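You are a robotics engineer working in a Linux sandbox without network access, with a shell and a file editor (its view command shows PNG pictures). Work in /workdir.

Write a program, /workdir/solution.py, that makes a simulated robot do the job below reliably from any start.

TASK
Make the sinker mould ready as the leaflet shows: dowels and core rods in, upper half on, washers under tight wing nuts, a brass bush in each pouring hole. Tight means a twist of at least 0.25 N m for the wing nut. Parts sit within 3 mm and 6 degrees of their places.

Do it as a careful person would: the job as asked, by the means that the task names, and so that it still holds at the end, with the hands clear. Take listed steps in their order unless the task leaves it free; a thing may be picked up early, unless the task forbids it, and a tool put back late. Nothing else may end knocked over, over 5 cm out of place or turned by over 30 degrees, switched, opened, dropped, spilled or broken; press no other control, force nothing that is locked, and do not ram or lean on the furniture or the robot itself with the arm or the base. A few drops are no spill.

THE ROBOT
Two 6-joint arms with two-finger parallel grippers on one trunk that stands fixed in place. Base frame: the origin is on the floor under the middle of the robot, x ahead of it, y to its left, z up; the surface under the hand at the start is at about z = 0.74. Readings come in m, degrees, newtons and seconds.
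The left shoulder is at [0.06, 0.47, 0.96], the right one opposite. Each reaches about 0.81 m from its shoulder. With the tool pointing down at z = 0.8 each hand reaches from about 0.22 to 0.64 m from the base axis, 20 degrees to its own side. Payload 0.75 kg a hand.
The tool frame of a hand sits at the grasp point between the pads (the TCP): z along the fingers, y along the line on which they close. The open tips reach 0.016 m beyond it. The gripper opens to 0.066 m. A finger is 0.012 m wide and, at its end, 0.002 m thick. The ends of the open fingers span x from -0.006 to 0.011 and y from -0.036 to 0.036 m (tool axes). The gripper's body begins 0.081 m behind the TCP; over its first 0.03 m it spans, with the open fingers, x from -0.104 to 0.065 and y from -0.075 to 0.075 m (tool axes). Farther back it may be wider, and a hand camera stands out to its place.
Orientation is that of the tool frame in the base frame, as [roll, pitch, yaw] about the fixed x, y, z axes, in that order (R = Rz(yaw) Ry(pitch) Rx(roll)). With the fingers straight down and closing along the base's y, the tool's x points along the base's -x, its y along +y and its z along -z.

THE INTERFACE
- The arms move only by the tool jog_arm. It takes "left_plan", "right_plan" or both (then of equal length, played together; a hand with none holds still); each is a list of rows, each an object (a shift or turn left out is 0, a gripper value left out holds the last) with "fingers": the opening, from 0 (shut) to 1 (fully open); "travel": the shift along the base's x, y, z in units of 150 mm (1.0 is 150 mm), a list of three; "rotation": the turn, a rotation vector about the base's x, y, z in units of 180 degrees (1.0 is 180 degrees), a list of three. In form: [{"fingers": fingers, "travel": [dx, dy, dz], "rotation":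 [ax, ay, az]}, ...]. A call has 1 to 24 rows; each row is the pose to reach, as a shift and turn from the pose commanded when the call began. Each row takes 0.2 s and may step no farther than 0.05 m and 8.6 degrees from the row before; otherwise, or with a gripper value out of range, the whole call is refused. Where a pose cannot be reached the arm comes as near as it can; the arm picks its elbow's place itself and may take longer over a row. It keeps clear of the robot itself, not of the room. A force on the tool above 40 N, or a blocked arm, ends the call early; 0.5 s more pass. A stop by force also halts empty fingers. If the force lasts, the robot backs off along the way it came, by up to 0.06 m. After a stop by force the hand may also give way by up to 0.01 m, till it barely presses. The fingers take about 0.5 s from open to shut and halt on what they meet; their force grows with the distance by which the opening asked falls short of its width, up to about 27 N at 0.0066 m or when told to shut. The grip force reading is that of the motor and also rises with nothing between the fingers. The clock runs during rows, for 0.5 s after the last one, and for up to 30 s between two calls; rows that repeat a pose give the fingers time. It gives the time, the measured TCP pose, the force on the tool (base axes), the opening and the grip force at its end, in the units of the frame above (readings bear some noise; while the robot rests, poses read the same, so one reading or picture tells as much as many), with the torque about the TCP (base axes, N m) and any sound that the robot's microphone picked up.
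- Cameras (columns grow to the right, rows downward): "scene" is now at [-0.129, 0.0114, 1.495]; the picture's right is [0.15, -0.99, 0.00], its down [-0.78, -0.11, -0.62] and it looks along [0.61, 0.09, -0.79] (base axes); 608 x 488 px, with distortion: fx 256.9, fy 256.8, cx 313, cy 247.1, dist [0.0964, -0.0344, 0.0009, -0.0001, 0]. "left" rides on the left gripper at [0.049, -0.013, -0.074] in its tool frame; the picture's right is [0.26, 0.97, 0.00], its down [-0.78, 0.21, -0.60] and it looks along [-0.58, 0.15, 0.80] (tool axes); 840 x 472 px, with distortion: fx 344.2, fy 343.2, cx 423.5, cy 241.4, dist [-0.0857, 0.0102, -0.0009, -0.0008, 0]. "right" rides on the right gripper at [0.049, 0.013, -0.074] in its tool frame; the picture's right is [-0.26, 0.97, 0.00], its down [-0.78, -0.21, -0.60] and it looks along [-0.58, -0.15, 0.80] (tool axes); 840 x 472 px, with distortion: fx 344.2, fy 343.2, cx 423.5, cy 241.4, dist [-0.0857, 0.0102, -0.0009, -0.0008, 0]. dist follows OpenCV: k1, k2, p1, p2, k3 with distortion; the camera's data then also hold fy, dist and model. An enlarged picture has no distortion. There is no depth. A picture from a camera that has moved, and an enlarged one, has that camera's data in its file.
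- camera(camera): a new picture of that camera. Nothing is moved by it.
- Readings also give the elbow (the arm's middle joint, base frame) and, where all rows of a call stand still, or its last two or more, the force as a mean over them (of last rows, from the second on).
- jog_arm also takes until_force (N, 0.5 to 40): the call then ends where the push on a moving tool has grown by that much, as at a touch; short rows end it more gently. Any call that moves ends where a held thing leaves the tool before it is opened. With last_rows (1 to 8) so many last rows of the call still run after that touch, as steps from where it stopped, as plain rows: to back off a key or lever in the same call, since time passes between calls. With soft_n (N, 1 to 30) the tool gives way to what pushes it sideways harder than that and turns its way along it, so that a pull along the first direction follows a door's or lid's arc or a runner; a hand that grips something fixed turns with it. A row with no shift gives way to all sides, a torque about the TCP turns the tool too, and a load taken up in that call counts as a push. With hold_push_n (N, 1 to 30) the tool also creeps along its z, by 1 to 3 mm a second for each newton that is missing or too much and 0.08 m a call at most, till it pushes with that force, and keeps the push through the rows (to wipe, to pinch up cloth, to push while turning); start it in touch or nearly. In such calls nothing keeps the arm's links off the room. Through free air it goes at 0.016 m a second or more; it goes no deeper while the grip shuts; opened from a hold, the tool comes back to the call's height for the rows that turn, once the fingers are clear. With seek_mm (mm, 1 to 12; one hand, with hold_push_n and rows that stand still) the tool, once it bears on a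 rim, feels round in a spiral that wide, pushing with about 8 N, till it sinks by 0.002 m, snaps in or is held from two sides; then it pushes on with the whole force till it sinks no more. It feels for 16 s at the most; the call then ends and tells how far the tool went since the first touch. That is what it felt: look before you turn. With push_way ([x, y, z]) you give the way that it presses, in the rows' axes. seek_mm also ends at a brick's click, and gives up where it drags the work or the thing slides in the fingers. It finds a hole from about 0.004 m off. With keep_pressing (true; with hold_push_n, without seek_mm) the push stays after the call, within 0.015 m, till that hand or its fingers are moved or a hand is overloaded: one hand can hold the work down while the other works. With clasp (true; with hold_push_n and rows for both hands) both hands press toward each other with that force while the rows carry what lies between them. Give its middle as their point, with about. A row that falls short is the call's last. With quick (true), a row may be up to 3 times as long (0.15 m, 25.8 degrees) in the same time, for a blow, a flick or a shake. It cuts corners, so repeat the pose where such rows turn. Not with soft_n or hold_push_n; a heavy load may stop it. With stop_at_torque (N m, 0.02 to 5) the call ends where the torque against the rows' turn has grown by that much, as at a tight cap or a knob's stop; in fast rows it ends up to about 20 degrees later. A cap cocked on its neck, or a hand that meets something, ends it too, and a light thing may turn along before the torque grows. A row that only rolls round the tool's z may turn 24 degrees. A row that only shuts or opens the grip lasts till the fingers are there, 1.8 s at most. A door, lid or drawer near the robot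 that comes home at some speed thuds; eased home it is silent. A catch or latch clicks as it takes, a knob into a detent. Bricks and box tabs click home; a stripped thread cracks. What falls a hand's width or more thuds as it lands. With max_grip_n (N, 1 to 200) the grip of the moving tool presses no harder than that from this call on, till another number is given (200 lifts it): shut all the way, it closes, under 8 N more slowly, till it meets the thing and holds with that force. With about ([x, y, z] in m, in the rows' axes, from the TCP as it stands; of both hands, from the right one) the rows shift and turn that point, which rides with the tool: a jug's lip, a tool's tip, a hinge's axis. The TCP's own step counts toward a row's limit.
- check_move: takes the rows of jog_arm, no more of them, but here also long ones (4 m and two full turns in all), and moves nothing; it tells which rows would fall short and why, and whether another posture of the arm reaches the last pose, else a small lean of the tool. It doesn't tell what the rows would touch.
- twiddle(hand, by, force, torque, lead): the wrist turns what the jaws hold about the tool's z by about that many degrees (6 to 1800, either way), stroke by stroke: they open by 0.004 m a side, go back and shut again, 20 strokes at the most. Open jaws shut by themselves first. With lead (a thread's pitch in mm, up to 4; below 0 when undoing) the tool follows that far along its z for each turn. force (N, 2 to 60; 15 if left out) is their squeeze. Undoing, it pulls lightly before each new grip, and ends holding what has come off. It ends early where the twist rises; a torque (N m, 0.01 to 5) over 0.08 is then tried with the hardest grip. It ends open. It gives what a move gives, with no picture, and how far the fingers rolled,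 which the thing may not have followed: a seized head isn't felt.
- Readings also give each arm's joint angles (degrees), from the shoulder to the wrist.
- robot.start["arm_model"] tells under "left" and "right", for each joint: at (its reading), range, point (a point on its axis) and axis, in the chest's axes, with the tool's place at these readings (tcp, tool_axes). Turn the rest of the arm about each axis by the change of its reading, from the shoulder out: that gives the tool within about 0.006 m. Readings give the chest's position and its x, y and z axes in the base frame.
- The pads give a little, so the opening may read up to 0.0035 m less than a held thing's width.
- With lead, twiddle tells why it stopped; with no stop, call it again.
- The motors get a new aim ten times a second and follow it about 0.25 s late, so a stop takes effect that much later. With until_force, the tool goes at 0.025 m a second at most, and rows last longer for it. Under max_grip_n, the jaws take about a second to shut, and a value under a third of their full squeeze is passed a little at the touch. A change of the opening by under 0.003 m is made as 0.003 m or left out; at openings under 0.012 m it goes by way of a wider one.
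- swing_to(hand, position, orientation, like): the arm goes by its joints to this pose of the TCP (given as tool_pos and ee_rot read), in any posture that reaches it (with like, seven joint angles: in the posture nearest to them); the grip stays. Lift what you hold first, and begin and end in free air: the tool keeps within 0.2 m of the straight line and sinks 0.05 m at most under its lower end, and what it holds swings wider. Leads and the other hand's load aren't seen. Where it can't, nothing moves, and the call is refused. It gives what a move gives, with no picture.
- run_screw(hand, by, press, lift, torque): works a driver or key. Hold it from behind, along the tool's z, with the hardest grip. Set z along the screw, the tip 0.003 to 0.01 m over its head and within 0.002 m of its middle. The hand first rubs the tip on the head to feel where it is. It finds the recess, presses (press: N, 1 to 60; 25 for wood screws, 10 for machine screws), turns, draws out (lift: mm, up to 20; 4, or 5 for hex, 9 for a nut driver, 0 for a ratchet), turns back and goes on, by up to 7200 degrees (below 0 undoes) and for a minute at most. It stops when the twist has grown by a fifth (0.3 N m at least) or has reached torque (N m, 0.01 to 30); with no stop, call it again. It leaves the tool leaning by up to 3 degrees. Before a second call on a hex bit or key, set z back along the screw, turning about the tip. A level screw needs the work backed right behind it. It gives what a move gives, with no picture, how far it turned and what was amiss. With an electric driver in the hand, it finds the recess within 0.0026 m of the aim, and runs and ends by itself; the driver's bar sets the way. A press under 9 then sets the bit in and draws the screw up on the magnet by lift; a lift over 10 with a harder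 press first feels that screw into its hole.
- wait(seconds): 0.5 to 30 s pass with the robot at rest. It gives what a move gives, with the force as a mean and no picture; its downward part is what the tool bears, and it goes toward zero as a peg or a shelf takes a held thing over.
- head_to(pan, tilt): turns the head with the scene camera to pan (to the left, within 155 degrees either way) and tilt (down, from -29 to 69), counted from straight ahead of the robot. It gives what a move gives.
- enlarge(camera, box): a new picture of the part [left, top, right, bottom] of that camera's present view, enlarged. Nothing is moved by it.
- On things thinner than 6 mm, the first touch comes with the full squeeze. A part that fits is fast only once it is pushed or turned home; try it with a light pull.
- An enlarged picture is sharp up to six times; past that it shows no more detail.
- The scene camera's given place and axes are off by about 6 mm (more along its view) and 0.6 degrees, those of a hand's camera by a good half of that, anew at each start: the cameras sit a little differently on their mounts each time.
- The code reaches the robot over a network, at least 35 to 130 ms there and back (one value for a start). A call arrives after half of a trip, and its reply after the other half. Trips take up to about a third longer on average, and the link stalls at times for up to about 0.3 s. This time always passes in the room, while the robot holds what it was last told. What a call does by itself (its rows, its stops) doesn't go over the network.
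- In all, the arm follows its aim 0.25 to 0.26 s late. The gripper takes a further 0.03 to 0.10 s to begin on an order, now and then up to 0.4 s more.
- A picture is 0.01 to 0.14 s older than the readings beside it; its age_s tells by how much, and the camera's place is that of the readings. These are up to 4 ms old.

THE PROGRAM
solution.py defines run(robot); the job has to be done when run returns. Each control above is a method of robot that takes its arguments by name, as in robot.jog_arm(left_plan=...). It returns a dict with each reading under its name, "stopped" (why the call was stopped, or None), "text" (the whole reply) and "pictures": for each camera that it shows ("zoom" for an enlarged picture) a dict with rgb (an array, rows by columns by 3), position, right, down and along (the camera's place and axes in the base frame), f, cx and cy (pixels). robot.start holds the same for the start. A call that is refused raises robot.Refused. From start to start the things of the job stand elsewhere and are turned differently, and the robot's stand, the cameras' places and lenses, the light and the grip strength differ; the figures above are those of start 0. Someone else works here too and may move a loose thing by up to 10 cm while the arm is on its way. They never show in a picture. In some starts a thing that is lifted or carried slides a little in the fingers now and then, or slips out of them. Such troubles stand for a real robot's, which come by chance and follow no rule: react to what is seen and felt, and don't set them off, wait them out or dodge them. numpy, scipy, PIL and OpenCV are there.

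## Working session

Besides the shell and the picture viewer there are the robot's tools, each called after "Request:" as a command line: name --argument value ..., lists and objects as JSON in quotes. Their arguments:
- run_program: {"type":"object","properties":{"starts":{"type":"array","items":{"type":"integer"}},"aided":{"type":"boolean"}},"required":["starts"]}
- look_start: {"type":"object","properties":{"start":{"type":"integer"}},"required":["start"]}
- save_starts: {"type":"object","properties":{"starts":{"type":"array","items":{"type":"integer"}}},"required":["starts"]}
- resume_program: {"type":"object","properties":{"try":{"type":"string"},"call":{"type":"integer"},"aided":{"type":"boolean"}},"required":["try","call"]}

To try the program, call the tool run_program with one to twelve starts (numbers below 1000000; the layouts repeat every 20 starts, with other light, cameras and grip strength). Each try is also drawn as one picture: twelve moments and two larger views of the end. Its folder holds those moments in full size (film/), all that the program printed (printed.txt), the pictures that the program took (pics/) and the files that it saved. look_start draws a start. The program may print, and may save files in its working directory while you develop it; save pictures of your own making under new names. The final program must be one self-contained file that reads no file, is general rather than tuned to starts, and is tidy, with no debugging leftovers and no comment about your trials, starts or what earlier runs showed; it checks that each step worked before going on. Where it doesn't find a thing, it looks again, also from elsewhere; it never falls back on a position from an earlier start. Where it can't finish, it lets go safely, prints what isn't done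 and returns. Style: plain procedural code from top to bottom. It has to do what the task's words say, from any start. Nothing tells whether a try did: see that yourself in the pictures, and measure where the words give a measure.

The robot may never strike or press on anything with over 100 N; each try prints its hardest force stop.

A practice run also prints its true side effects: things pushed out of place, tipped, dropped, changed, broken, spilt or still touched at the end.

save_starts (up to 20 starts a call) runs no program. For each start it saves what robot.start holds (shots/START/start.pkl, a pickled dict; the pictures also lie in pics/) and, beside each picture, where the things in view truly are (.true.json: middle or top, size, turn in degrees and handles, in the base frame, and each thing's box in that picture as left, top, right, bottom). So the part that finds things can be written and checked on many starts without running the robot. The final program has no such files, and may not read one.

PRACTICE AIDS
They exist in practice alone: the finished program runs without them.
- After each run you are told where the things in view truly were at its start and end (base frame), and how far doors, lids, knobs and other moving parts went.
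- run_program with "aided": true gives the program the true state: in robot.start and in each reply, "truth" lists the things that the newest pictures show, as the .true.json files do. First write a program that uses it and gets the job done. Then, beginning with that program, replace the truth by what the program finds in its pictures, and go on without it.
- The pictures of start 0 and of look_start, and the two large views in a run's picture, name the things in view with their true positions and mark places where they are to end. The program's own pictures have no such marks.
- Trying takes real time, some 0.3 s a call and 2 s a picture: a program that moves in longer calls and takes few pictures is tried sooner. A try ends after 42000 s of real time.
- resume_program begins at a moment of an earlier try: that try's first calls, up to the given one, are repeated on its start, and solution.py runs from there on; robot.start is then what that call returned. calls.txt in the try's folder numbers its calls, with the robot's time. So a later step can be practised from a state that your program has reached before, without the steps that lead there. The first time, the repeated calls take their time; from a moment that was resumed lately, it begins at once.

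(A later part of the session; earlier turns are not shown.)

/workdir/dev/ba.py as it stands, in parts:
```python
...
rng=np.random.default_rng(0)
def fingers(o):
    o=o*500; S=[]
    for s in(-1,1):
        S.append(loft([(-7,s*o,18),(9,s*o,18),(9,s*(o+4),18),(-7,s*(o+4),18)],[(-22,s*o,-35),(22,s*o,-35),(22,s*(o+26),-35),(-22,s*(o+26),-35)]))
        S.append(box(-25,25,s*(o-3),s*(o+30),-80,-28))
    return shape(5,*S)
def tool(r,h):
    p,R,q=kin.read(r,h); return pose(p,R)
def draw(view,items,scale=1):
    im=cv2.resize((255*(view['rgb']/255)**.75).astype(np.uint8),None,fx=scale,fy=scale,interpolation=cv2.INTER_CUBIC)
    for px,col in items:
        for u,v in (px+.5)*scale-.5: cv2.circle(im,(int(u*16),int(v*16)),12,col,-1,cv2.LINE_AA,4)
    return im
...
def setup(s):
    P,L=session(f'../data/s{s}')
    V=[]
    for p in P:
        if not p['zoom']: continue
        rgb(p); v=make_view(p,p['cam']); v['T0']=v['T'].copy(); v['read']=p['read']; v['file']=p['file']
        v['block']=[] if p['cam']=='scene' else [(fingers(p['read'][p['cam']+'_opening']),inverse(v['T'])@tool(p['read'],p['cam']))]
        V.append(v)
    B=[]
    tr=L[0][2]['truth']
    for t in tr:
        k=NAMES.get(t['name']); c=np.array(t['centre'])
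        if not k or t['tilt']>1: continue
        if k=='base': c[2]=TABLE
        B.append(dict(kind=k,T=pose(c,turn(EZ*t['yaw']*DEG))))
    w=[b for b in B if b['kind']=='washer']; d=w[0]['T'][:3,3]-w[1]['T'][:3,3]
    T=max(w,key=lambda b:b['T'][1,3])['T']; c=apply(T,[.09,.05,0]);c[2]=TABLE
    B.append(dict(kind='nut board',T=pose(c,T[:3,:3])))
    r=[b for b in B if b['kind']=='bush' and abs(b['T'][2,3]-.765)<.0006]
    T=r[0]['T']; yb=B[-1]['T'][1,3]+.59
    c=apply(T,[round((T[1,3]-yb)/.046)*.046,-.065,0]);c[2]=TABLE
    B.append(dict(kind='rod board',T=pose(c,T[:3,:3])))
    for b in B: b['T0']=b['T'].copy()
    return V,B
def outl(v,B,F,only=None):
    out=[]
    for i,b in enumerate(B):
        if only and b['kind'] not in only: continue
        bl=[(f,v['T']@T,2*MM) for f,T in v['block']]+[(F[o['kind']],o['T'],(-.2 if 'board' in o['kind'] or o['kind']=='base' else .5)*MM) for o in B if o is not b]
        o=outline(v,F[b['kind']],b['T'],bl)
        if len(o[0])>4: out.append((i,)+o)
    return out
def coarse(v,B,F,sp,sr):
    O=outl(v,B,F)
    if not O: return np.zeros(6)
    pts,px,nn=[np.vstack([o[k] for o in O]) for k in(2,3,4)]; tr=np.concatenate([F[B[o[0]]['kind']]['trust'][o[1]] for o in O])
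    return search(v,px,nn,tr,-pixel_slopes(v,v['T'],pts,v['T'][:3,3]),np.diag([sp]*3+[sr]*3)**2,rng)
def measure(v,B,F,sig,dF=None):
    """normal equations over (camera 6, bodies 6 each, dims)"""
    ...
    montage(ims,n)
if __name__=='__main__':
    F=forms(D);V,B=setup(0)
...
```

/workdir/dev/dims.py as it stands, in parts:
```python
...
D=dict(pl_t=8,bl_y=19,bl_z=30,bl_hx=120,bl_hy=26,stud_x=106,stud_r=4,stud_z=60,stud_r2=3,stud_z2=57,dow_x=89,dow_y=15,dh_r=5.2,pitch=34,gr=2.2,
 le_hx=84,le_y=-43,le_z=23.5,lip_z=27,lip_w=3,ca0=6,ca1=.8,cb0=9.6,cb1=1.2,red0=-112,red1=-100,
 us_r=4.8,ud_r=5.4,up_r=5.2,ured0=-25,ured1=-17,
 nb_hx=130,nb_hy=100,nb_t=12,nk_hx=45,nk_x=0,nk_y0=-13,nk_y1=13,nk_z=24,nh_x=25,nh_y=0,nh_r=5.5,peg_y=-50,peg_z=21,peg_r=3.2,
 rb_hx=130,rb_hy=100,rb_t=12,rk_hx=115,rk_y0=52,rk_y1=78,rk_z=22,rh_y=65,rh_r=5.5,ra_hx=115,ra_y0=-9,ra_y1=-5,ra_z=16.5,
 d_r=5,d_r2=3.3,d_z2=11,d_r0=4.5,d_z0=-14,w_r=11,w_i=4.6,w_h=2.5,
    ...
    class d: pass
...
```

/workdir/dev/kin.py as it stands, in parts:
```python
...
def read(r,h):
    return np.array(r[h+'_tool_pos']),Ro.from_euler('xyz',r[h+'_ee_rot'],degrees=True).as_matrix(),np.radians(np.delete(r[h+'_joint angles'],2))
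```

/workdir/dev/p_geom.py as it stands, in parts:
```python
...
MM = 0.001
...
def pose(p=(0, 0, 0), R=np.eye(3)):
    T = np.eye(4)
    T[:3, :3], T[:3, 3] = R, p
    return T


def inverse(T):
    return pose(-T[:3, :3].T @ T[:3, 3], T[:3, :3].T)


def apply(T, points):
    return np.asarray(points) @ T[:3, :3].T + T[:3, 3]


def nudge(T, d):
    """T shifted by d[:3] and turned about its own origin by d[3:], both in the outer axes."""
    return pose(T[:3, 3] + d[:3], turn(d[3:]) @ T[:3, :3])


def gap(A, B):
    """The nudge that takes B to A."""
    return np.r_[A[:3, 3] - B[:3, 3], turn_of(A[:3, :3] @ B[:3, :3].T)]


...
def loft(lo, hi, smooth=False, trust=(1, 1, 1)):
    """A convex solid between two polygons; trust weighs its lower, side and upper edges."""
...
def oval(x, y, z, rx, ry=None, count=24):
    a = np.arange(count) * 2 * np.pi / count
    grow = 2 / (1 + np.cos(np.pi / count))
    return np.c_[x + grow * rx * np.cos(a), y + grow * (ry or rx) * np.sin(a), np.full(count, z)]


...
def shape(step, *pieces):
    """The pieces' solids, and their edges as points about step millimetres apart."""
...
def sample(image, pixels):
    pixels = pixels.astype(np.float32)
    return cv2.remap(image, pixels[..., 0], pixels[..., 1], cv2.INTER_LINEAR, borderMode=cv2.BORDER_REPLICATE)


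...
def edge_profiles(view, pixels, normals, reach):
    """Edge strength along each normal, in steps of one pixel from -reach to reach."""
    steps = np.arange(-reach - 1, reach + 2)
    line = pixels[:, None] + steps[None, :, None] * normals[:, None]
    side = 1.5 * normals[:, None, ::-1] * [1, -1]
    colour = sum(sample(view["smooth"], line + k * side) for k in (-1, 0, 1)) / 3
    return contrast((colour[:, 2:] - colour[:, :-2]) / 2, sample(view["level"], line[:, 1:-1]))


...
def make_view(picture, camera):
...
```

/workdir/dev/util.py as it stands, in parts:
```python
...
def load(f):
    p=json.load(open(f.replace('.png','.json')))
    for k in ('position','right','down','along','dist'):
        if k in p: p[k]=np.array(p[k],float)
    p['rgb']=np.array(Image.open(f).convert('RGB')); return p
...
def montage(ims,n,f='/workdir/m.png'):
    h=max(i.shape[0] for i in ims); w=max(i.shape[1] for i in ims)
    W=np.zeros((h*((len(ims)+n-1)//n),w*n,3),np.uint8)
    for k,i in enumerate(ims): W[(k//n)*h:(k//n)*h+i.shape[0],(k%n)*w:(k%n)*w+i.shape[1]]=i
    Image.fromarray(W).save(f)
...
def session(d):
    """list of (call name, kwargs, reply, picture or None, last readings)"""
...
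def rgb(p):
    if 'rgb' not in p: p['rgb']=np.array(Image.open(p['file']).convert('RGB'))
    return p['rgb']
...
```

```bash
cd /workdir/dev; cat > fing.py <<'E'
from ba import *
import os
FD=dict(xa=7.5,xb=-2,zt=16,t=.5,xc=14.5,xd=-17,yi=5,yd=5,xe=19,ye=18,y0=0)
if os.path.exists('fing.json'): FD.update(json.load(open('fing.json')))
def fforms(d):
    F={}
    for s in(-1,1):
        m=np.array([1,s,1])
        tip=np.array([(d['xb'],d['y0'],d['zt']),(d['xa'],d['y0'],d['zt']),(d['xa'],d['y0']+d['t'],d['zt']),(d['xb'],d['y0']+d['t'],d['zt'])])
        root=np.array([(d['xd'],d['yd'],-30),(d['xc'],d['yi'],-30),(d['xe'],d['ye'],-30),(d['xd']-4,d['ye'],-30)])
        a=loft(root*m,tip*m,trust=(0,1,1))
        k=loft(oval(8,-49,6,18,count=12)[:,[0,2,1]]*m,oval(8,-49,28,18,count=12)[:,[0,2,1]]*m,trust=(0,0,0))
        k2=loft(np.array([(-22,7,-60),(21,7,-60),(21,38,-60),(-22,38,-60)])*m,(root+[0,.5,0])*m,trust=(0,0,0))
        F[s]=shape(1.0,a,k,k2)
    return F
def dforms(make,D,names,eps=.02):
    F=make(D); out=[]
    for k in names:
        G=make({**D,k:D[k]+eps}); 
        if any(len(G[n]['point'])!=len(F[n]['point']) for n in F): G=make({**D,k:D[k]-eps}); e=-eps
        else: e=eps
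        out.append({n:(G[n]['point']-F[n]['point'])/e for n in F if len(G[n]['point'])==len(F[n]['point']) and np.abs(G[n]['point']-F[n]['point']).max()>0})
    return F,out
if __name__=='__main__':
  G=[]
  for s in (0,1,3,9,10,11,15,18):
    P,L=session(f'../data/s{s}')
    for h in ('left','right'):
        Q=[p for p in P if p['cam']==h and p['zoom']]; Vs=[]
        for p in Q[-3:]+Q[1:10:4]:
            rgb(p); v=make_view(p,h); v['T']=v['T0']=inverse(tool(p['read'],h))@v['T']; v['block']=[]
            v['B']=[dict(kind=k,T=pose([0,k*p['read'][h+'_opening']/2,0])) for k in(-1,1)]; Vs.append(v); del p['rgb']
        G.append(dict(s=s,h=h,V=Vs,d=np.zeros(6)))
  names=list(FD); F=fforms(FD)
  for g in G:
    ds=[coarse(v,v['B'],F,.0035,.004) for v in g['V'][2:]]; g['d']=np.median(ds,0)
    for v in g['V']: v['T']=nudge(v['T0'],g['d']); v.pop('edges',0)
  Pi=np.diag([1/.003]*3+[1/.005]*3)**2
  for sig in (8,6,4,3,3,2,2,1.5,1.5,1.5):
    F,dF=dforms(fforms,FD,names); n=len(names); HH=np.eye(n)/1.5**2; gg=np.zeros(n); sup=[]
    keep=np.r_[0:6,18:18+n]
    for g in G:
        H=0;b=0;S=0;T=0
        for v in g['V']:
            a,c,s_,t_=measure(v,v['B'],F,sig,dF); H=H+a[np.ix_(keep,keep)]/6;b=b+c[keep]/6;S+=s_;T+=t_
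        H[:6,:6]+=Pi;b[:6]-=Pi@g['d']; Hi=np.linalg.inv(H[:6,:6]); g['sol']=(Hi,H[:6,6:],b[:6]); sup.append(S/T)
        HH+=H[6:,6:]-H[6:,:6]@Hi@H[:6,6:]; gg+=b[6:]-H[6:,:6]@Hi@b[:6]
    dx=np.linalg.solve(HH,gg)
    for k,x in zip(names,dx): FD[k]=round(FD[k]+x,3)
    for g in G:
        Hi,C,b=g['sol']; g['d']+=Hi@(b-C@dx)
        for v in g['V']: v['T']=nudge(v['T0'],g['d'])
    print(sig,np.array(sup).mean().round(2),np.array(list(FD.values())))
  print(FD,np.sqrt(np.diag(np.linalg.inv(HH))))
  for g,s in zip(G,sup): print(g['s'],g['h'],round(s,2),g['d']*np.repeat([1e3,57.3],3))
  json.dump({k:float(x) for k,x in FD.items()},open('fing.json','w')); pickle.dump({(g['s'],g['h']):g['d'] for g in G},open('mount.pkl','wb'))
  montage([draw(v,[(o[3],(255,0,255)) for o in outl(v,v['B'],F)]) for g in (G[6],G[7]) for v in g['V'][:3]],2)
E
time python3 fing.py
```

```text
Traceback (most recent call last):
  File "/workdir/dev/fing.py", line 36, in <module>
    ds=[coarse(v,v['B'],F,.0035,.004) for v in g['V'][2:]]; g['d']=np.median(ds,0)
        ~~~~~~^^^^^^^^^^^^^^^^^^^^^^^
  File "/workdir/dev/ba.py", line 55, in coarse
    O=outl(v,B,F)
  File "/workdir/dev/ba.py", line 50, in outl
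    bl=[(f,v['T']@T,2*MM) for f,T in v['block']]+[(F[o['kind']],o['T'],(-.2 if 'board' in o['kind'] or o['kind']=='base' else .5)*MM) for o in B if o is not b]
                                                                               ^^^^^^^^^^^^^^^^^^^^
TypeError: argument of type 'int' is not iterable

real	0m8.229s
user	0m5.553s
sys	0m1.657s
```

View /workdir/m.png

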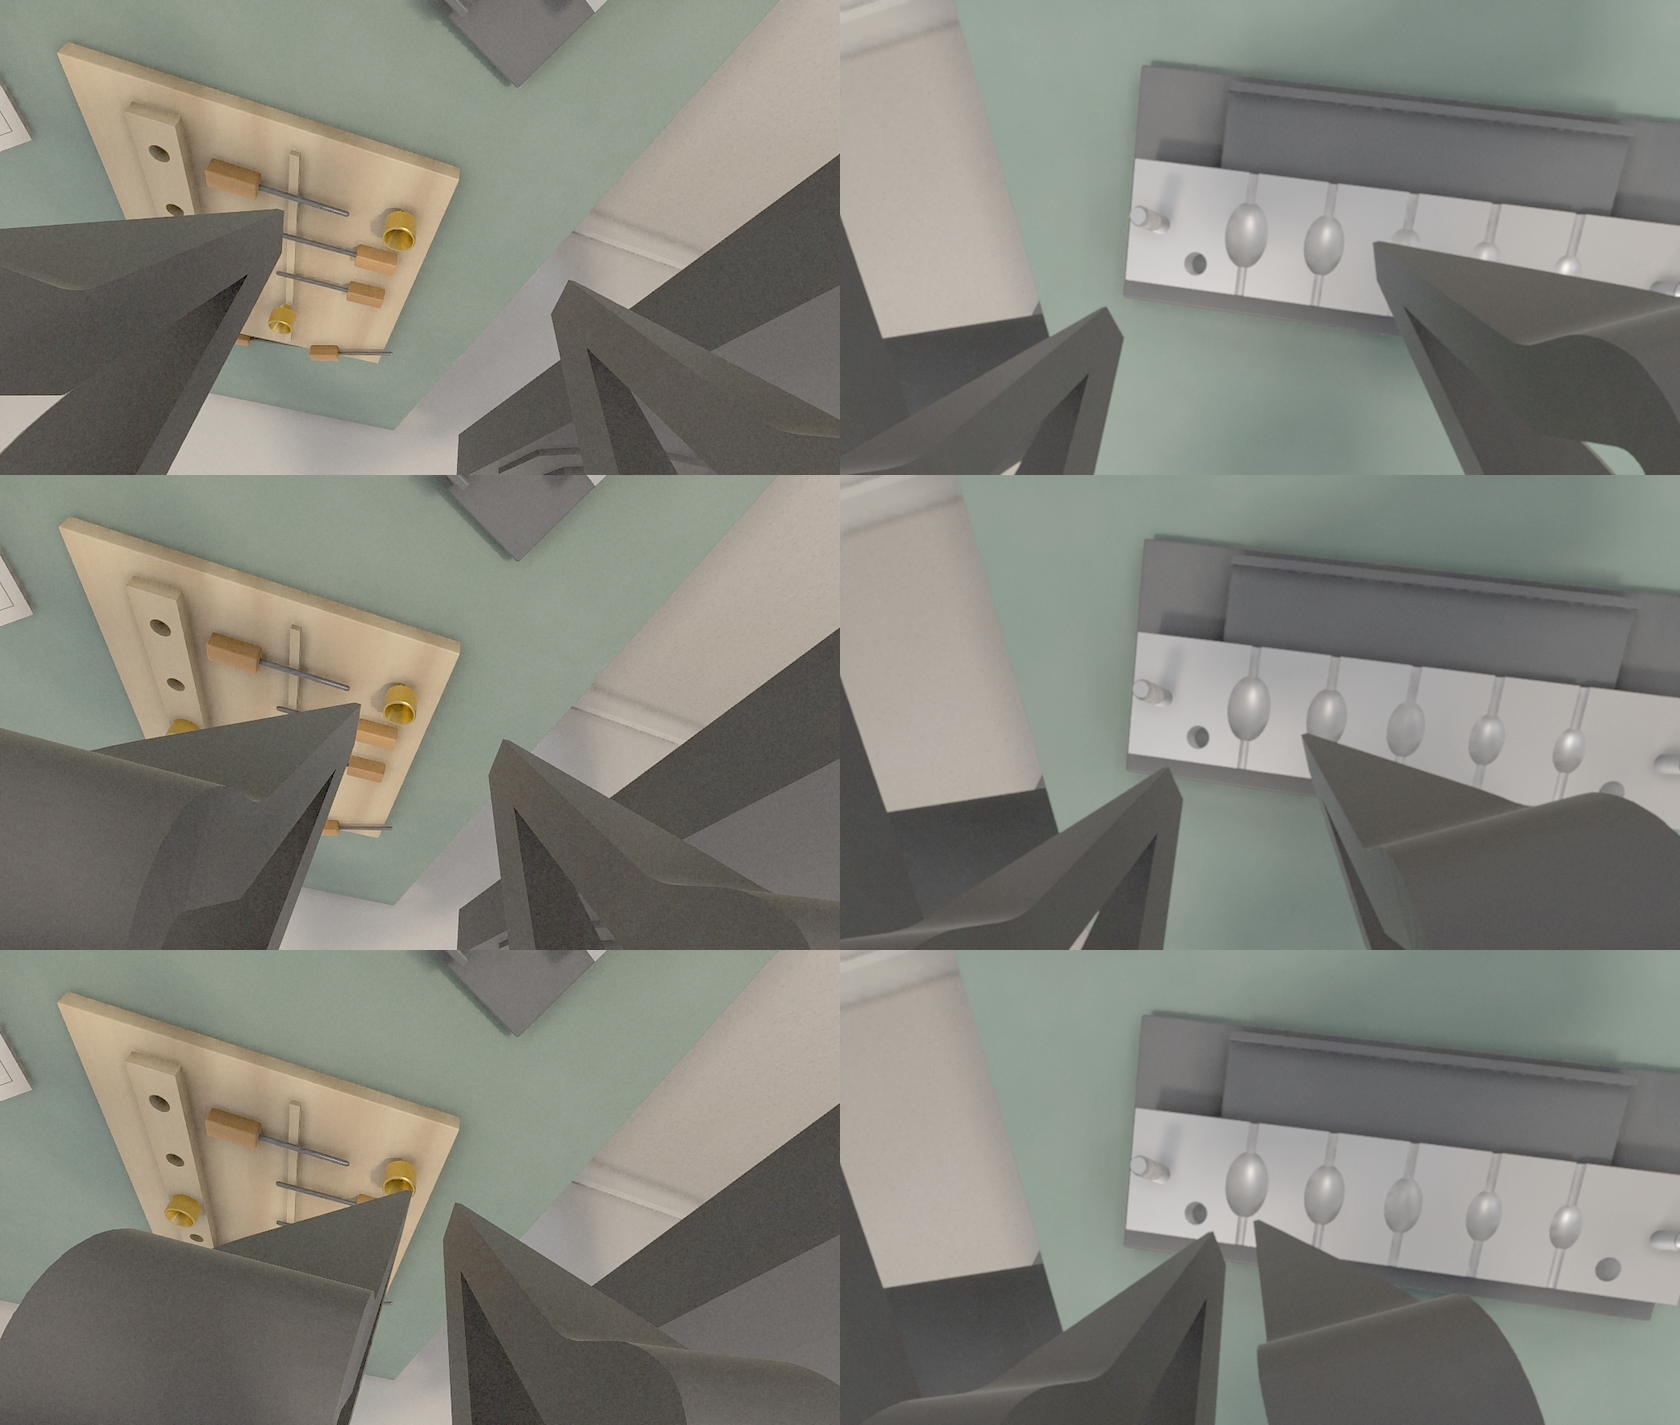

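```bash
cd /workdir/dev; sed -i "s/'board' in o\['kind'\]/'board' in str(o['kind'])/" ba.py; time python3 fing.py
```

```text
8 0.82 [  8.49  -1.82  16.68   0.08  16.79 -18.75   4.3    5.26  18.13  21.47   0.14]
6 0.82 [  8.85  -1.6   17.01  -0.02  17.47 -19.33   4.44   5.2   17.74  22.94   0.13]
4 0.79 [  8.89  -1.51  17.18   0.26  17.51 -19.14   4.64   4.96  17.67  23.13   0.08]
3 0.76 [  8.85  -1.45  17.15   0.61  17.48 -18.83   4.76   4.79  17.7   22.95   0.03]
3 0.76 [  8.84  -1.4   17.08   0.81  17.48 -18.66   4.82   4.72  17.73  22.83   0.01]
2 0.7 [  8.78  -1.35  17.07   1.03  17.46 -18.46   4.86   4.63  17.79  22.62  -0.01]
2 0.7 [  8.75  -1.3   17.05   1.16  17.47 -18.37   4.88   4.6   17.82  22.54  -0.03]
1.5 0.64 [  8.71  -1.3   17.08   1.28  17.48 -18.3    4.89   4.58  17.87  22.42  -0.03]
1.5 0.64 [  8.7   -1.29  17.09   1.35  17.49 -18.25   4.9    4.57  17.88  22.4   -0.03]
1.5 0.64 [  8.68  -1.29  17.1    1.38  17.5  -18.21   4.9    4.56  17.9   22.37  -0.03]
{'xa': np.float64(8.682), 'xb': np.float64(-1.291), 'zt': np.float64(17.097), 't': np.float64(1.377), 'xc': np.float64(17.505), 'xd': np.float64(-18.208), 'yi': np.float64(4.899), 'yd': np.float64(4.562), 'xe': np.float64(17.9), 'ye': np.float64(22.371), 'y0': np.float64(-0.027)} [0.51 0.52 0.66 0.11 0.52 0.58 0.09 0.1  0.52 0.34 0.04]
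0 left 0.68 [ 0.17  0.34  2.3  -0.28 -0.39 -0.61]
0 right 0.68 [ 1.42  3.86 -3.58 -0.43  0.15 -0.22]
1 left 0.57 [ 0.48  2.28 -5.2  -0.05 -0.15 -0.03]
1 right 0.6 [ 1.33  1.49  0.14 -0.33  0.01 -0.18]
3 left 0.69 [-2.43 -4.49  5.48  0.19 -0.14 -0.21]
3 right 0.77 [ 2.81  0.4  -9.21 -0.02  0.22  0.27]
9 left 0.58 [-1.48 -0.62  0.27 -0.3  -0.05 -0.21]
9 right 0.68 [ 4.73  6.03 -1.65 -0.32  0.35 -0.03]
10 left 0.63 [ 0.55  2.65  7.05  0.33  0.13 -0.04]
10 right 0.65 [ 0.98 -4.92  2.57 -0.12 -0.09 -0.28]
11 left 0.57 [ 0.52 -2.23 -2.08 -0.06  0.12 -0.16]
11 right 0.69 [ 0.33 -0.68  0.92 -0.37  0.01  0.15]
15 left 0.57 [-1.38  0.93  0.06  0.14 -0.13  0.29]
15 right 0.69 [-2.6  -0.43  2.53 -0.23 -0.2   0.13]
18 left 0.56 [-2.11 -0.59 -1.77 -0.05  0.07  0.22]
18 right 0.59 [-3.58 -2.05  2.21  0.33 -0.15  0.17]
real	0m35.853s
user	0m49.657s
sys	0m2.493s
```

View /workdir/m.png

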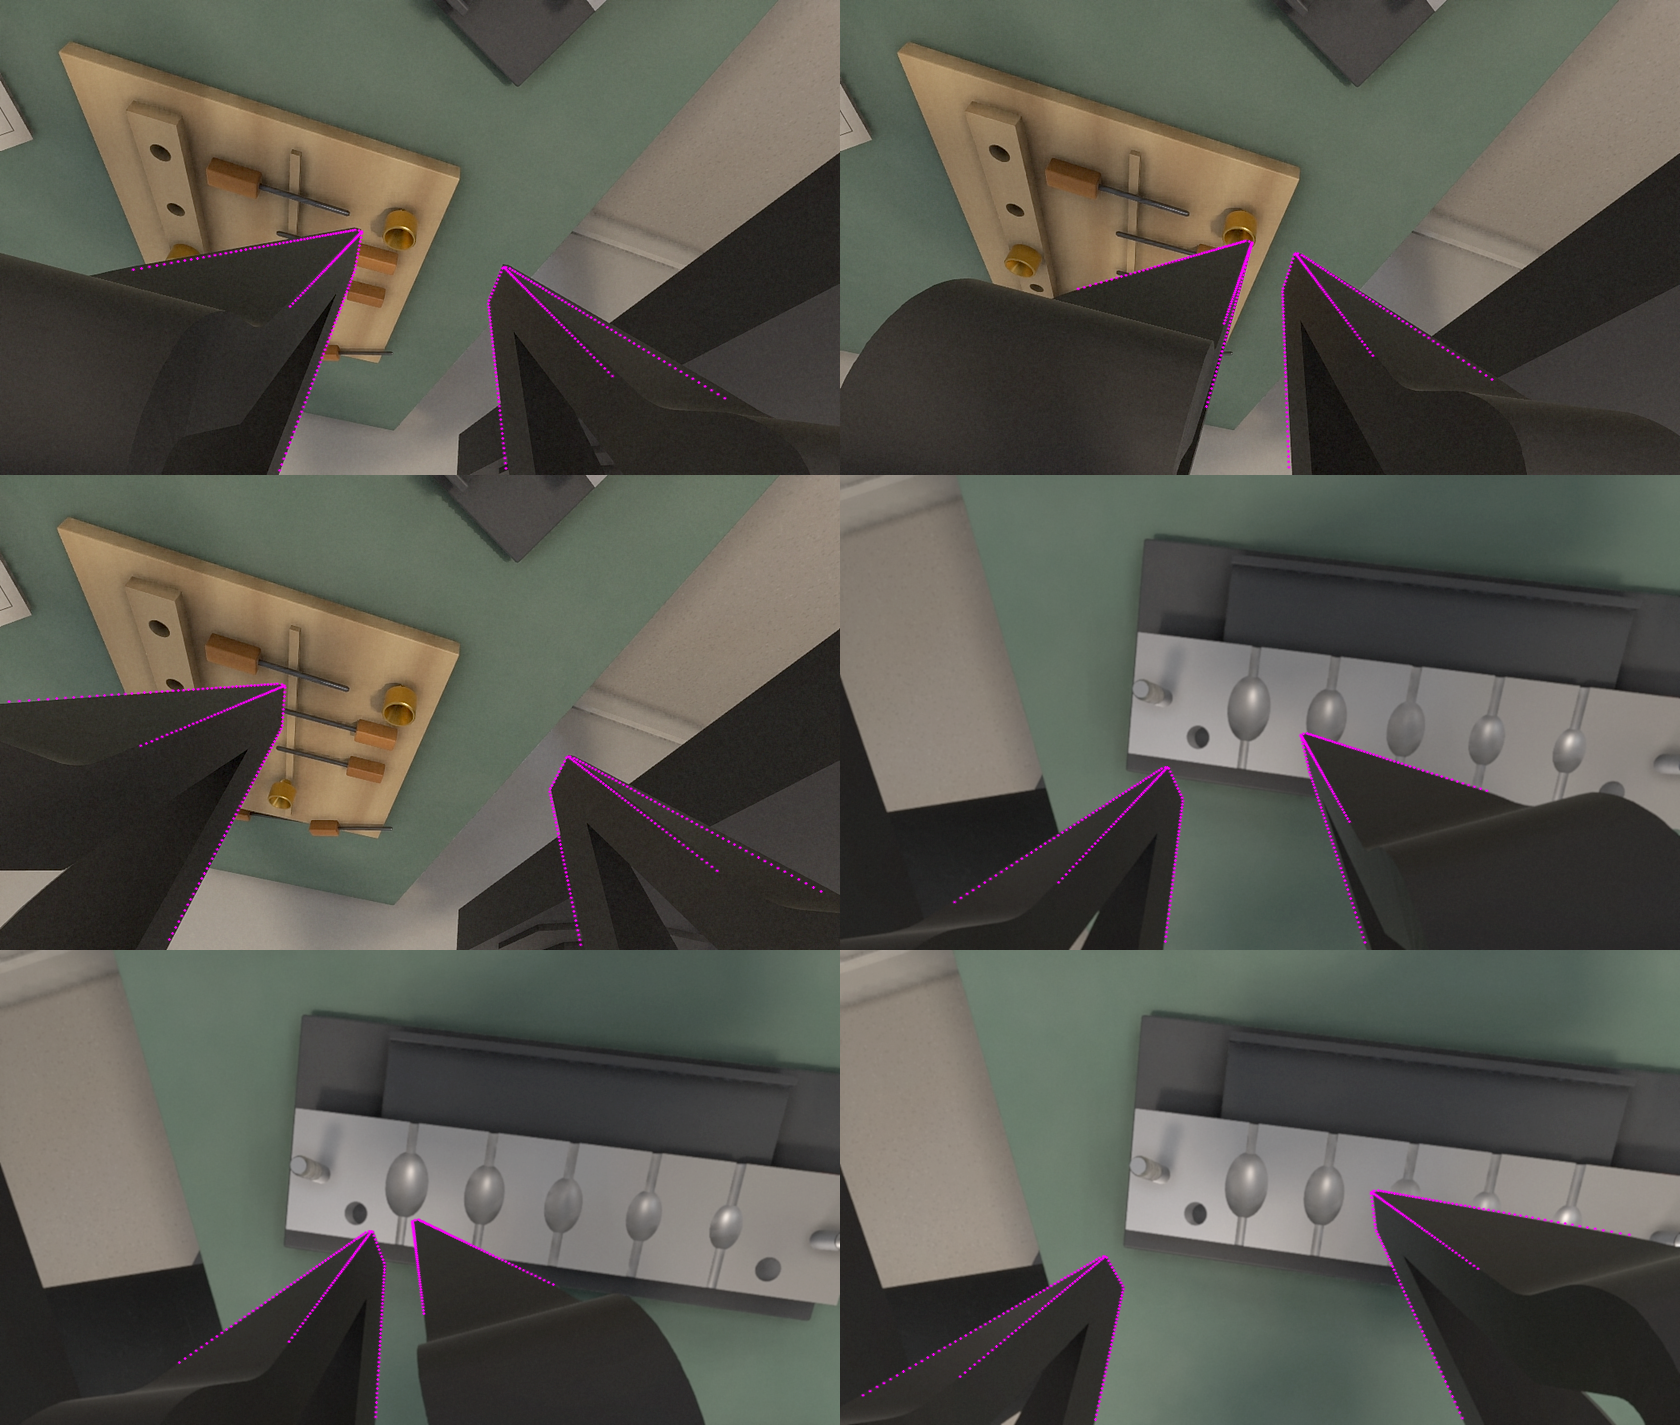

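```bash
cd /workdir/dev; python3 - <<'E'
s=open('fing.py').read()
s=s.replace("FD=dict(xa=7.5,xb=-2,zt=16,t=.5,xc=14.5,xd=-17,yi=5,yd=5,xe=19,ye=18,y0=0)","FD=dict(xa=8.3,xb=-1.7,zt=16,t=1.2,xc=12.7,xd=-10,yi=2.4,yd=2.3,xe=12.9,ye=11.7,y0=0,xg=6,yg=13.0,tg=1.3)")
a=s.index("        tip=np.array"); b=s.index("        k=loft(oval")
s=s[:a]+'''        z=d['zt'];y=d['y0']
        tip=np.array([(d['xb'],y,z),(d['xa'],y,z),(d['xa'],y+d['t'],z),(d['xb'],y+d['t'],z)])
        mid=np.array([(d['xd'],d['yd'],z-23),(d['xc'],d['yi'],z-23),(d['xe'],d['ye'],z-23),(d['xd'],d['ye'],z-23)])
        root=mid+(mid-tip)
        a=loft(mid*m,tip*m,trust=(0,1,1)); a['edges']=[e if i!=4 else e[:4]+(False,1) for i,e in enumerate(a['edges'])]
        a2=loft(root*m,mid*m,trust=(0,0,0))
'''+s[b:]
s=s.replace("shape(1.0,a,k,k2)","shape(.7,a,a2,k,k2)").replace(",xg=6,yg=13.0,tg=1.3","").replace("names=list(FD);","names=[k for k in FD if k!='zt'];").replace("(8,6,4,3,3,2,2,1.5,1.5,1.5)","(6,4,3,3,2,2,1.5,1.5,1.5,1,1)")
s=s.replace("montage([draw(v,[(o[3],(255,0,255)) for o in outl(v,v['B'],F)]) for g in (G[6],G[7]) for v in g['V'][:3]],2)","montage([draw(v,[(o[3],(255,0,255)) for o in outl(v,v['B'],F)],2)[360:820,380:1400] for g in (G[6],G[7]) for v in g['V'][1:3]],2)")
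open('fing.py','w').write(s)
E
rm fing.json; time python3 fing.py | tail -20
```

```text
1.5 0.69 [ 8.51 -1.36 16.    1.74 13.5  -9.44  2.61  2.17 13.1  11.82 -0.03]
1 0.61 [ 8.54 -1.34 16.    1.72 13.63 -9.38  2.6   2.17 13.13 11.73 -0.04]
1 0.61 [ 8.56 -1.3  16.    1.7  13.7  -9.34  2.58  2.16 13.14 11.73 -0.04]
{'xa': np.float64(8.565), 'xb': np.float64(-1.3), 'zt': 16, 't': np.float64(1.702), 'xc': np.float64(13.695), 'xd': np.float64(-9.341), 'yi': np.float64(2.585), 'yd': np.float64(2.161), 'xe': np.float64(13.145), 'ye': np.float64(11.726), 'y0': np.float64(-0.037)} [0.53 0.54 0.12 1.39 0.54 0.22 0.06 0.53 0.2  0.03]
0 left 0.67 [-0.01  0.35  0.96 -0.28 -0.21 -0.57]
0 right 0.6 [ 1.64  3.9  -4.93 -0.41  0.09 -0.14]
1 left 0.53 [ 0.31  2.05 -5.91 -0.16 -0.11 -0.24]
1 right 0.59 [ 1.16  1.63 -0.47 -0.23  0.02 -0.06]
3 left 0.65 [-2.47 -4.66  4.22  0.17 -0.12 -0.25]
3 right 0.78 [  3.02   0.54 -10.18   0.06   0.1    0.29]
9 left 0.5 [-1.4  -0.45 -0.39 -0.33 -0.04 -0.09]
9 right 0.64 [ 4.94  6.27 -2.75 -0.2   0.24  0.09]
10 left 0.61 [ 0.74  2.69  6.06  0.36  0.04 -0.01]
10 right 0.63 [ 1.03 -4.87  1.52 -0.09  0.   -0.24]
11 left 0.54 [ 0.78 -2.32 -3.51 -0.02  0.02 -0.2 ]
11 right 0.62 [ 0.23 -0.36 -0.14 -0.27  0.04  0.32]
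15 left 0.54 [-2.12  0.92  0.45  0.07 -0.06  0.04]
15 right 0.67 [-2.63 -0.37  1.36 -0.24 -0.14  0.17]
18 left 0.58 [-2.41 -0.63 -2.33 -0.03 -0.   -0.06]
18 right 0.58 [-3.55 -2.11  0.46  0.26 -0.05  0.18]
real	0m25.201s
user	0m34.517s
sys	0m2.033s
```

View /workdir/m.png

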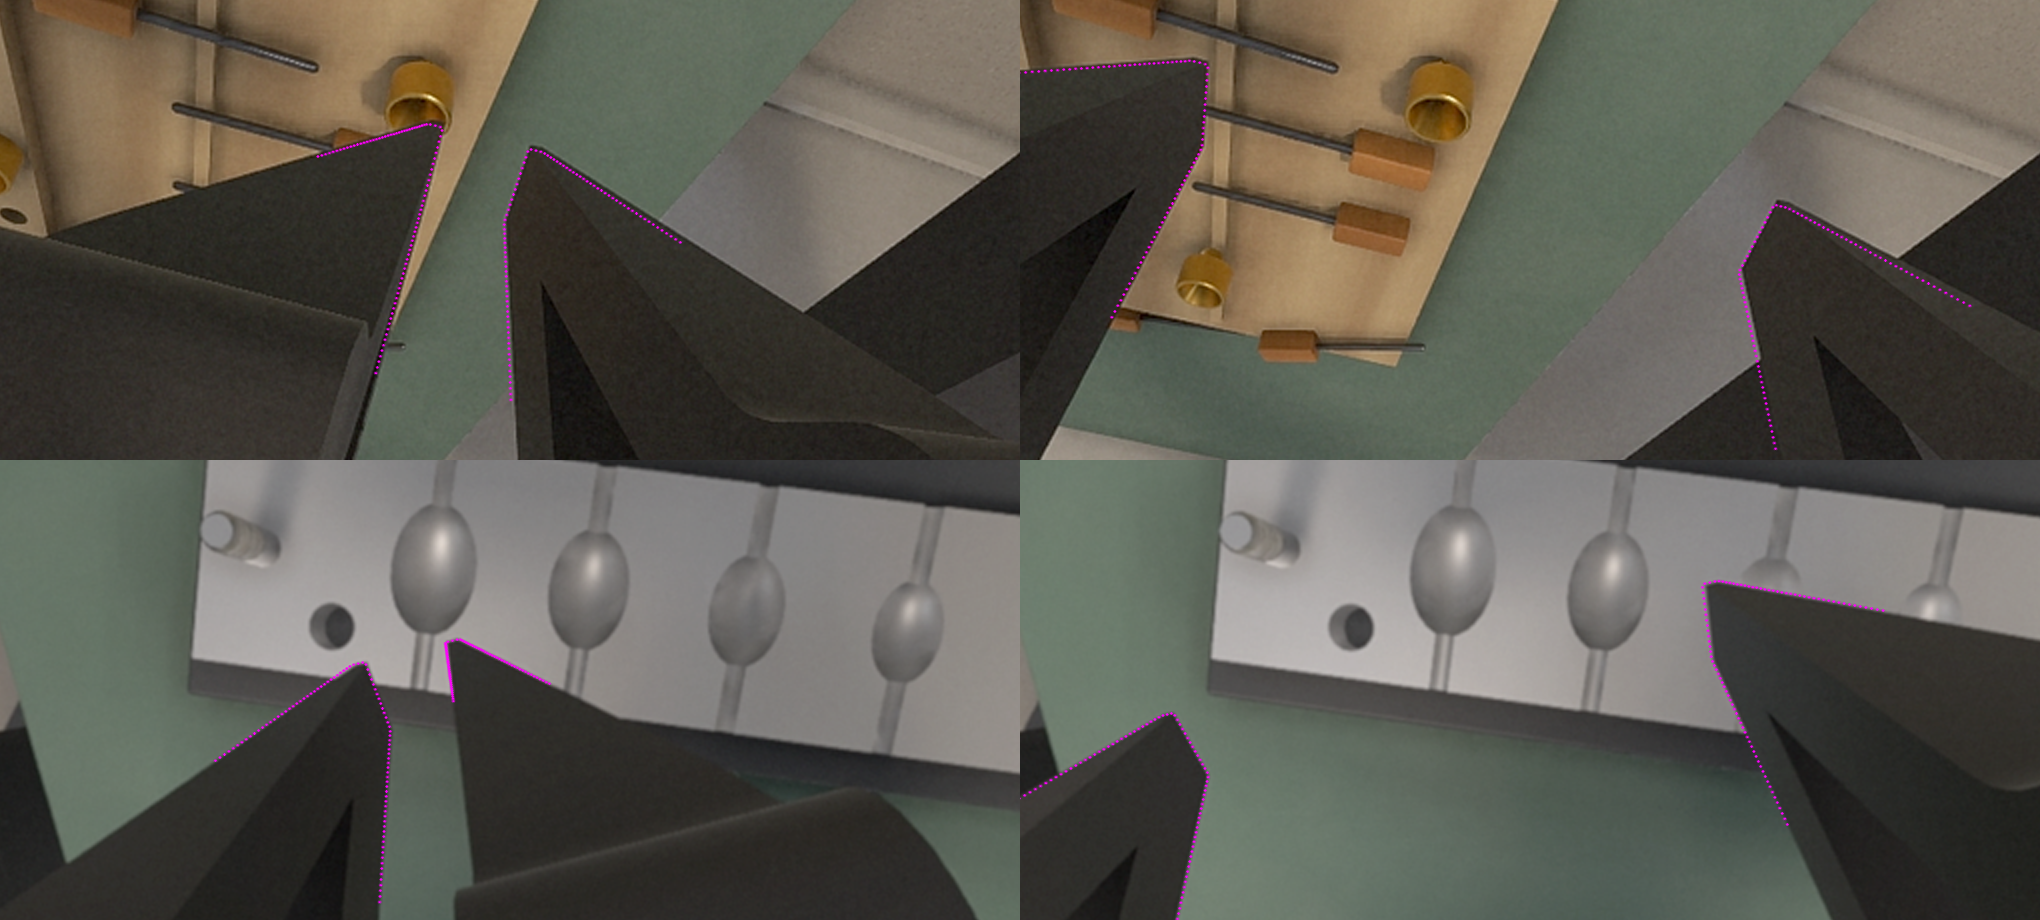

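```bash
cd /workdir/dev; for h in left right; do sed "s/for h in ('left','right'):/for h in ('$h',):/; s/json.dump.*//; s/^  montage.*//" fing.py > /tmp/f_$h.py; (OMP_NUM_THREADS=1 PYTHONPATH=. python3 /tmp/f_$h.py | tail -10 | grep -v float64 > /tmp/f_$h.txt &) ; done; sleep 25; cat /tmp/f_left.txt /tmp/f_right.txt
```

```text
Traceback (most recent call last):
  File "/tmp/f_right.py", line 1, in <module>
    from ba import *
  File "/workdir/dev/ba.py", line 3, in <module>
    from util import session,rgb,montage
  File "/workdir/dev/util.py", line 1, in <module>
    import numpy as np, json, cv2, glob
ModuleNotFoundError: No module named 'cv2'
Traceback (most recent call last):
  File "/tmp/f_left.py", line 1, in <module>
    from ba import *
  File "/workdir/dev/ba.py", line 3, in <module>
    from util import session,rgb,montage
  File "/workdir/dev/util.py", line 1, in <module>
    import numpy as np, json, cv2, glob
ModuleNotFoundError: No module named 'cv2'
```

```bash
cd /workdir/dev; env | grep -i -E "python|thread"; for h in left right; do cp /tmp/f_$h.py ./f_$h.py; (OMP_NUM_THREADS=1 python3 f_$h.py | tail -10 | grep -v float64 > /tmp/f_$h.txt &) ; done; sleep 25; cat /tmp/f_left.txt /tmp/f_right.txt; rm f_left.py f_right.py
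```

```text
PYTHONDONTWRITEBYTECODE=1
1 0.58 [ 9.12 -0.68 16.    1.77 16.47 -8.81  2.6   2.19 13.59 11.92 -0.03]
0 left 0.67 [ 0.49  0.34  0.87 -0.29 -0.15 -0.56]
1 left 0.54 [ 0.77  2.03 -6.04 -0.17 -0.03 -0.24]
3 left 0.66 [-1.96 -4.56  4.12  0.2  -0.06 -0.21]
9 left 0.5 [-0.84 -0.41 -0.5  -0.32 -0.01 -0.05]
10 left 0.6 [ 1.3   2.67  6.01  0.35  0.06 -0.01]
11 left 0.54 [ 1.26 -2.3  -3.56 -0.02  0.08 -0.19]
15 left 0.55 [-1.55  0.94  0.32  0.07 -0.02  0.08]
18 left 0.57 [-1.95 -0.65 -2.47 -0.06  0.08 -0.02]
1 0.64 [  7.85  -2.06  16.     1.65  13.74 -10.01   2.86   2.13  12.56  11.5   -0.04]
0 right 0.6 [ 1.05  3.97 -5.06 -0.43  0.04 -0.11]
1 right 0.59 [ 0.51  1.58 -0.41 -0.26 -0.04 -0.06]
3 right 0.78 [  2.4    0.5  -10.09   0.04   0.04   0.29]
9 right 0.65 [ 4.27  6.31 -2.68 -0.2   0.19  0.12]
10 right 0.63 [ 0.34 -4.89  1.58 -0.11 -0.03 -0.24]
11 right 0.62 [-0.42 -0.37 -0.06 -0.27 -0.01  0.33]
15 right 0.68 [-3.29 -0.4   1.43 -0.25 -0.19  0.17]
18 right 0.58 [-4.16 -2.08  0.58  0.27 -0.13  0.19]
```

```bash
cd /workdir/dev; python3 - <<'E'
s=open('p_geom.py').read()
s=s.replace('sample(view["level"], line[:, 1:-1]))','sample(view["level"], pixels[:, None]))')
open('p_geom.py','w').write(s)
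s=open('dims.py').read()
s=s.replace("nb_hy=100","nb_hy=110").replace("nk_y0=-13,nk_y1=13,nk_z=24,nh_x=25,nh_y=0","nk_y0=-27,nk_y1=-3,nk_z=22,nh_x=25,nh_y=-15").replace("peg_y=-50,peg_z=21","peg_y=-65,peg_z=19")
s=s.replace("rb_hy=100","rb_hy=110").replace("ra_y0=-9,ra_y1=-5","ra_y0=-12,ra_y1=-7")
open('dims.py','w').write(s)
s=open('ba.py').read()
s=s.replace("c=apply(T,[.09,.05,0])","c=apply(T,[.09,.065,0])")
a=s.index("def fingers(o)"); b=s.index("def tool(")
s=s[:a]+'''def finger(s):
    m=np.array([1,s,1])
    tip=np.array([(-1.3,0,16),(8.55,0,16),(8.55,1.7,16),(-1.3,1.7,16)])
    mid=np.array([(-9.3,2.2,-7),(13.3,2.4,-7),(13.15,11.7,-7),(-9.3,11.7,-7)])
    root=2*mid-tip
    a=loft(mid*m,tip*m); 
    return shape(.7,a,loft(root*m,mid*m,trust=(0,0,0)),loft(oval(8,-49,6,18,count=12)[:,[0,2,1]]*m,oval(8,-49,28,18,count=12)[:,[0,2,1]]*m,trust=(0,0,0)),
        loft(np.array([(-27,7,-60),(21,7,-60),(21,38,-60),(-27,38,-60)])*m,root*m,trust=(0,0,0)))
FING={s:finger(s) for s in(-1,1)}
MOUNT=pickle.load(open('/workdir/dev/mount.pkl','rb'))
'''+s[b:]
s=s.replace("""v['block']=[] if p['cam']=='scene' else [(fingers(p['read'][p['cam']+'_opening']),inverse(v['T'])@tool(p['read'],p['cam']))]""",
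"""v['block']=[]
        if p['cam']!='scene':
            h=p['cam']; v['mount']=nudge(inverse(tool(p['read'],h))@v['T'],MOUNT[s,h]); v['T']=tool(p['read'],h)@v['mount']
            v['block']=[(FING[k],inverse(v['mount'])@pose([0,k*p['read'][h+'_opening']/2,0])) for k in(-1,1)]""")
s=s.replace("v['T']@T,2*MM)","v['T']@T,1*MM)")
s=s[:s.index("if __name__")]
open('ba.py','w').write(s)
E
cat > ba2.py <<'E'
# per start: fit cameras and bodies, leave the reduced normal equations for the dimensions
from ba import *
from fing import dforms
import os
names=[k for k in D if k not in('bl_hx',)]
def prior(b):
    z=1e-5 if b['kind'] in('base','nut board','rod board') else .0004
    xy=.01 if 'board' in b['kind'] else .0004
    return np.diag([1/xy,1/xy,1/z,1/.0001,1/.0001,1/(.02 if 'board' in b['kind'] else .005)])**2
def one(s,sigs):
    F,dF=dforms(forms,D,names); V,B=setup(s); f=f'/workdir/data/s{s}/ba.pkl'
    if os.path.exists(f):
        S=pickle.load(open(f,'rb'))
        for v,T in zip(V,S['V']): v['T']=T
        for b,T in zip(B,S['B']): b['T']=T
    else:
        for cam in('scene','left','right'):
            for v in V:
                if v['camera']!=cam: continue
                for sp,sr in ([(.006,.01)] if cam=='scene' else [(.008,.05),(.004,.015)]): v['T']=nudge(v['T'],coarse(v,B,F,sp,sr))
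                v.pop('edges',0)
    nb=6*len(B)
    for sig in sigs:
        n=nb+len(names); HH=np.zeros((n,n)); gg=np.zeros(n)
        for v in V:
            H,g,v['sup'],v['tot']=measure(v,B,F,sig,dF); H[:6,:6]+=np.diag([1/.01]*3+[1/.03]*3)**2
            Hi=np.linalg.inv(H[:6,:6]); v['sol']=(Hi,H[:6,6:],g[:6]); v['H']=H[:6,:6]
            if v['sup']>.45*v['tot']: HH+=H[6:,6:]-H[6:,:6]@Hi@H[:6,6:]; gg+=g[6:]-H[6:,:6]@Hi@g[:6]
        for i,b in enumerate(B):
            k=slice(6*i,6*i+6); HH[k,k]+=prior(b); gg[k]-=prior(b)@gap(b['T'],b['T0'])
        dx=np.linalg.solve(HH[:nb,:nb],gg[:nb])
        for i,b in enumerate(B): b['T']=nudge(b['T'],dx[6*i:6*i+6])
        for v in V: Hi,C,g=v['sol']; v['T']=nudge(v['T'],Hi@(g-C[:,:nb]@dx))
    K=HH[nb:,:nb]@np.linalg.inv(HH[:nb,:nb])
    pickle.dump(dict(V=[v['T'] for v in V],B=[b['T'] for b in B],kinds=[b['kind'] for b in B],H=HH[nb:,nb:]-K@HH[:nb,nb:],g=gg[nb:]-K@gg[:nb],
        info=[{k:v.get(k) for k in('camera','T0','read','mount','H','sup','tot')} for v in V]),open(f,'wb'))
    print(s,' '.join('%d'%(10*v['sup']/(v['tot']+1e-9)) for v in V),flush=True)
if __name__=='__main__':
    if sys.argv[1]=='dims':
        H=np.eye(len(names))/1.**2;g=0
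        for s in (0,1,3,9,10,11,15,18):
            S=pickle.load(open(f'/workdir/data/s{s}/ba.pkl','rb')); H=H+S['H'];g=g+S['g']
        dx=1.5*np.linalg.solve(H,g)
        for k,x in zip(names,dx): D[k]=round(float(D[k]+x),2)
        json.dump(D,open('dims.json','w')); print(np.abs(dx).max(), ' '.join(f'{k}={D[k]}' for k in D) if len(sys.argv)>2 else '')
    else: one(int(sys.argv[1]),eval(sys.argv[2]))
E
cat > ba_all.sh <<'E'
echo 0 1 3 9 10 11 15 18 | tr ' ' '\n' | OMP_NUM_THREADS=1 OPENBLAS_NUM_THREADS=1 xargs -P2 -I{} python3 ba2.py {} "$1"
E
time bash ba_all.sh "(5,4,3,3)"; python3 ba2.py dims 1
```

```text
1 7 8 8 8 8 7 7 8 8 8 8 7 8 7 7 7 7 8 7 7 7 8 8 8 7 7 7 7 7 8 8 8 8 8 8 8 8 8 8 8 8 8 8 8 7 8 7 7
0 8 8 8 8 8 8 8 8 8 8 8 8 8 8 8 8 8 8 8 8 8 8 8 8 8 8 8 8 7 7 8 8 7 8 8 8 8 8 8 8 8 8 8 8 8 8 8
3 8 8 8 8 0 8 8 8 8 8 8 8 8 8 8 8 8 8 8 8 8 8 8 8 8 8 8 8 8 8 8 8 8 8 8 8 8 8 8 8 8 8 8 8 8 8 8 8
9 8 8 8 8 8 8 8 8 8 8 8 8 8 8 8 8 8 8 8 8 8 8 8 8 8 8 8 8 8 8 8 8 8 8 8 8 8 8 8 8 8 8 8 8 8 8 8 8
10 8 8 8 8 8 8 8 8 8 8 8 8 8 8 8 8 8 8 8 8 8 8 8 8 8 8 8 8 8 8 8 8 7 8 8 8 8 8 8 8 8 8 8 7 8 8 8 8
11 8 8 8 8 8 8 8 8 8 8 8 8 8 8 8 8 8 8 8 8 8 8 8 8 8 8 8 8 8 8 8 8 8 8 8 8 8 8 8 8 8 8 8 8 8 8 8 8
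15 8 8 8 8 8 8 8 8 8 8 8 8 8 8 8 8 8 8 8 8 8 8 8 8 8 8 8 8 8 8 8 8 8 8 8 8 8 7 8 8 7 8 8 8 7 7 7 7
18 8 8 8 8 6 8 8 8 8 8 8 8 8 8 8 8 8 8 8 8 8 8 8 8 8 8 8 8 8 8 8 8 8 8 8 8 8 8 8 8 8 8 8 8 8 8 8 8
4.947226502818427 pl_t=8.96 bl_y=18.1 bl_z=31.8 bl_hx=120 bl_hy=26.17 stud_x=105.95 stud_r=3.41 stud_z=59.97 stud_r2=3.25 stud_z2=57.43 dow_x=88.96 dow_y=15.04 dh_r=4.93 pitch=33.99 gr=1.24 le_hx=83.88 le_y=-44.07 le_z=25.46 lip_z=26.89 lip_w=2.66 ca0=6.25 ca1=0.75 cb0=9.14 cb1=1.14 red0=-112.0 red1=-99.99 us_r=4.55 ud_r=5.2 up_r=5.03 ured0=-25.0 ured1=-17.17 nb_hx=129.77 nb_hy=109.72 nb_t=11.2 nk_hx=44.86 nk_x=-0.07 nk_y0=-24.68 nk_y1=1.95 nk_z=21.58 nh_x=24.96 nh_y=-11.41 nh_r=5.34 peg_y=-64.4 peg_z=16.21 peg_r=2.85 rb_hx=130.07 rb_hy=109.85 rb_t=10.84 rk_hx=115.08 rk_y0=51.95 rk_y1=78.13 rk_z=21.35 rh_y=65.05 rh_r=5.55 ra_hx=115.1 ra_y0=-13.69 ra_y1=-8.09 ra_z=14.89 d_r=4.63 d_r2=4.16 d_z2=11.75 d_r0=4.17 d_z0=-14.37 w_r=10.95 w_i=3.27 w_h=1.74 h_w=6.16 h_y0=-44.04 h_y1=-14.47 r_r=1.47 r_y=44.07 b_r=10.36 b_z0=-4.36 b_z1=11.34 b_s=4.66 b_zs=-10.88 b_i=10.0
real	2m38.388s
user	4m57.418s
sys	0m10.448s
```

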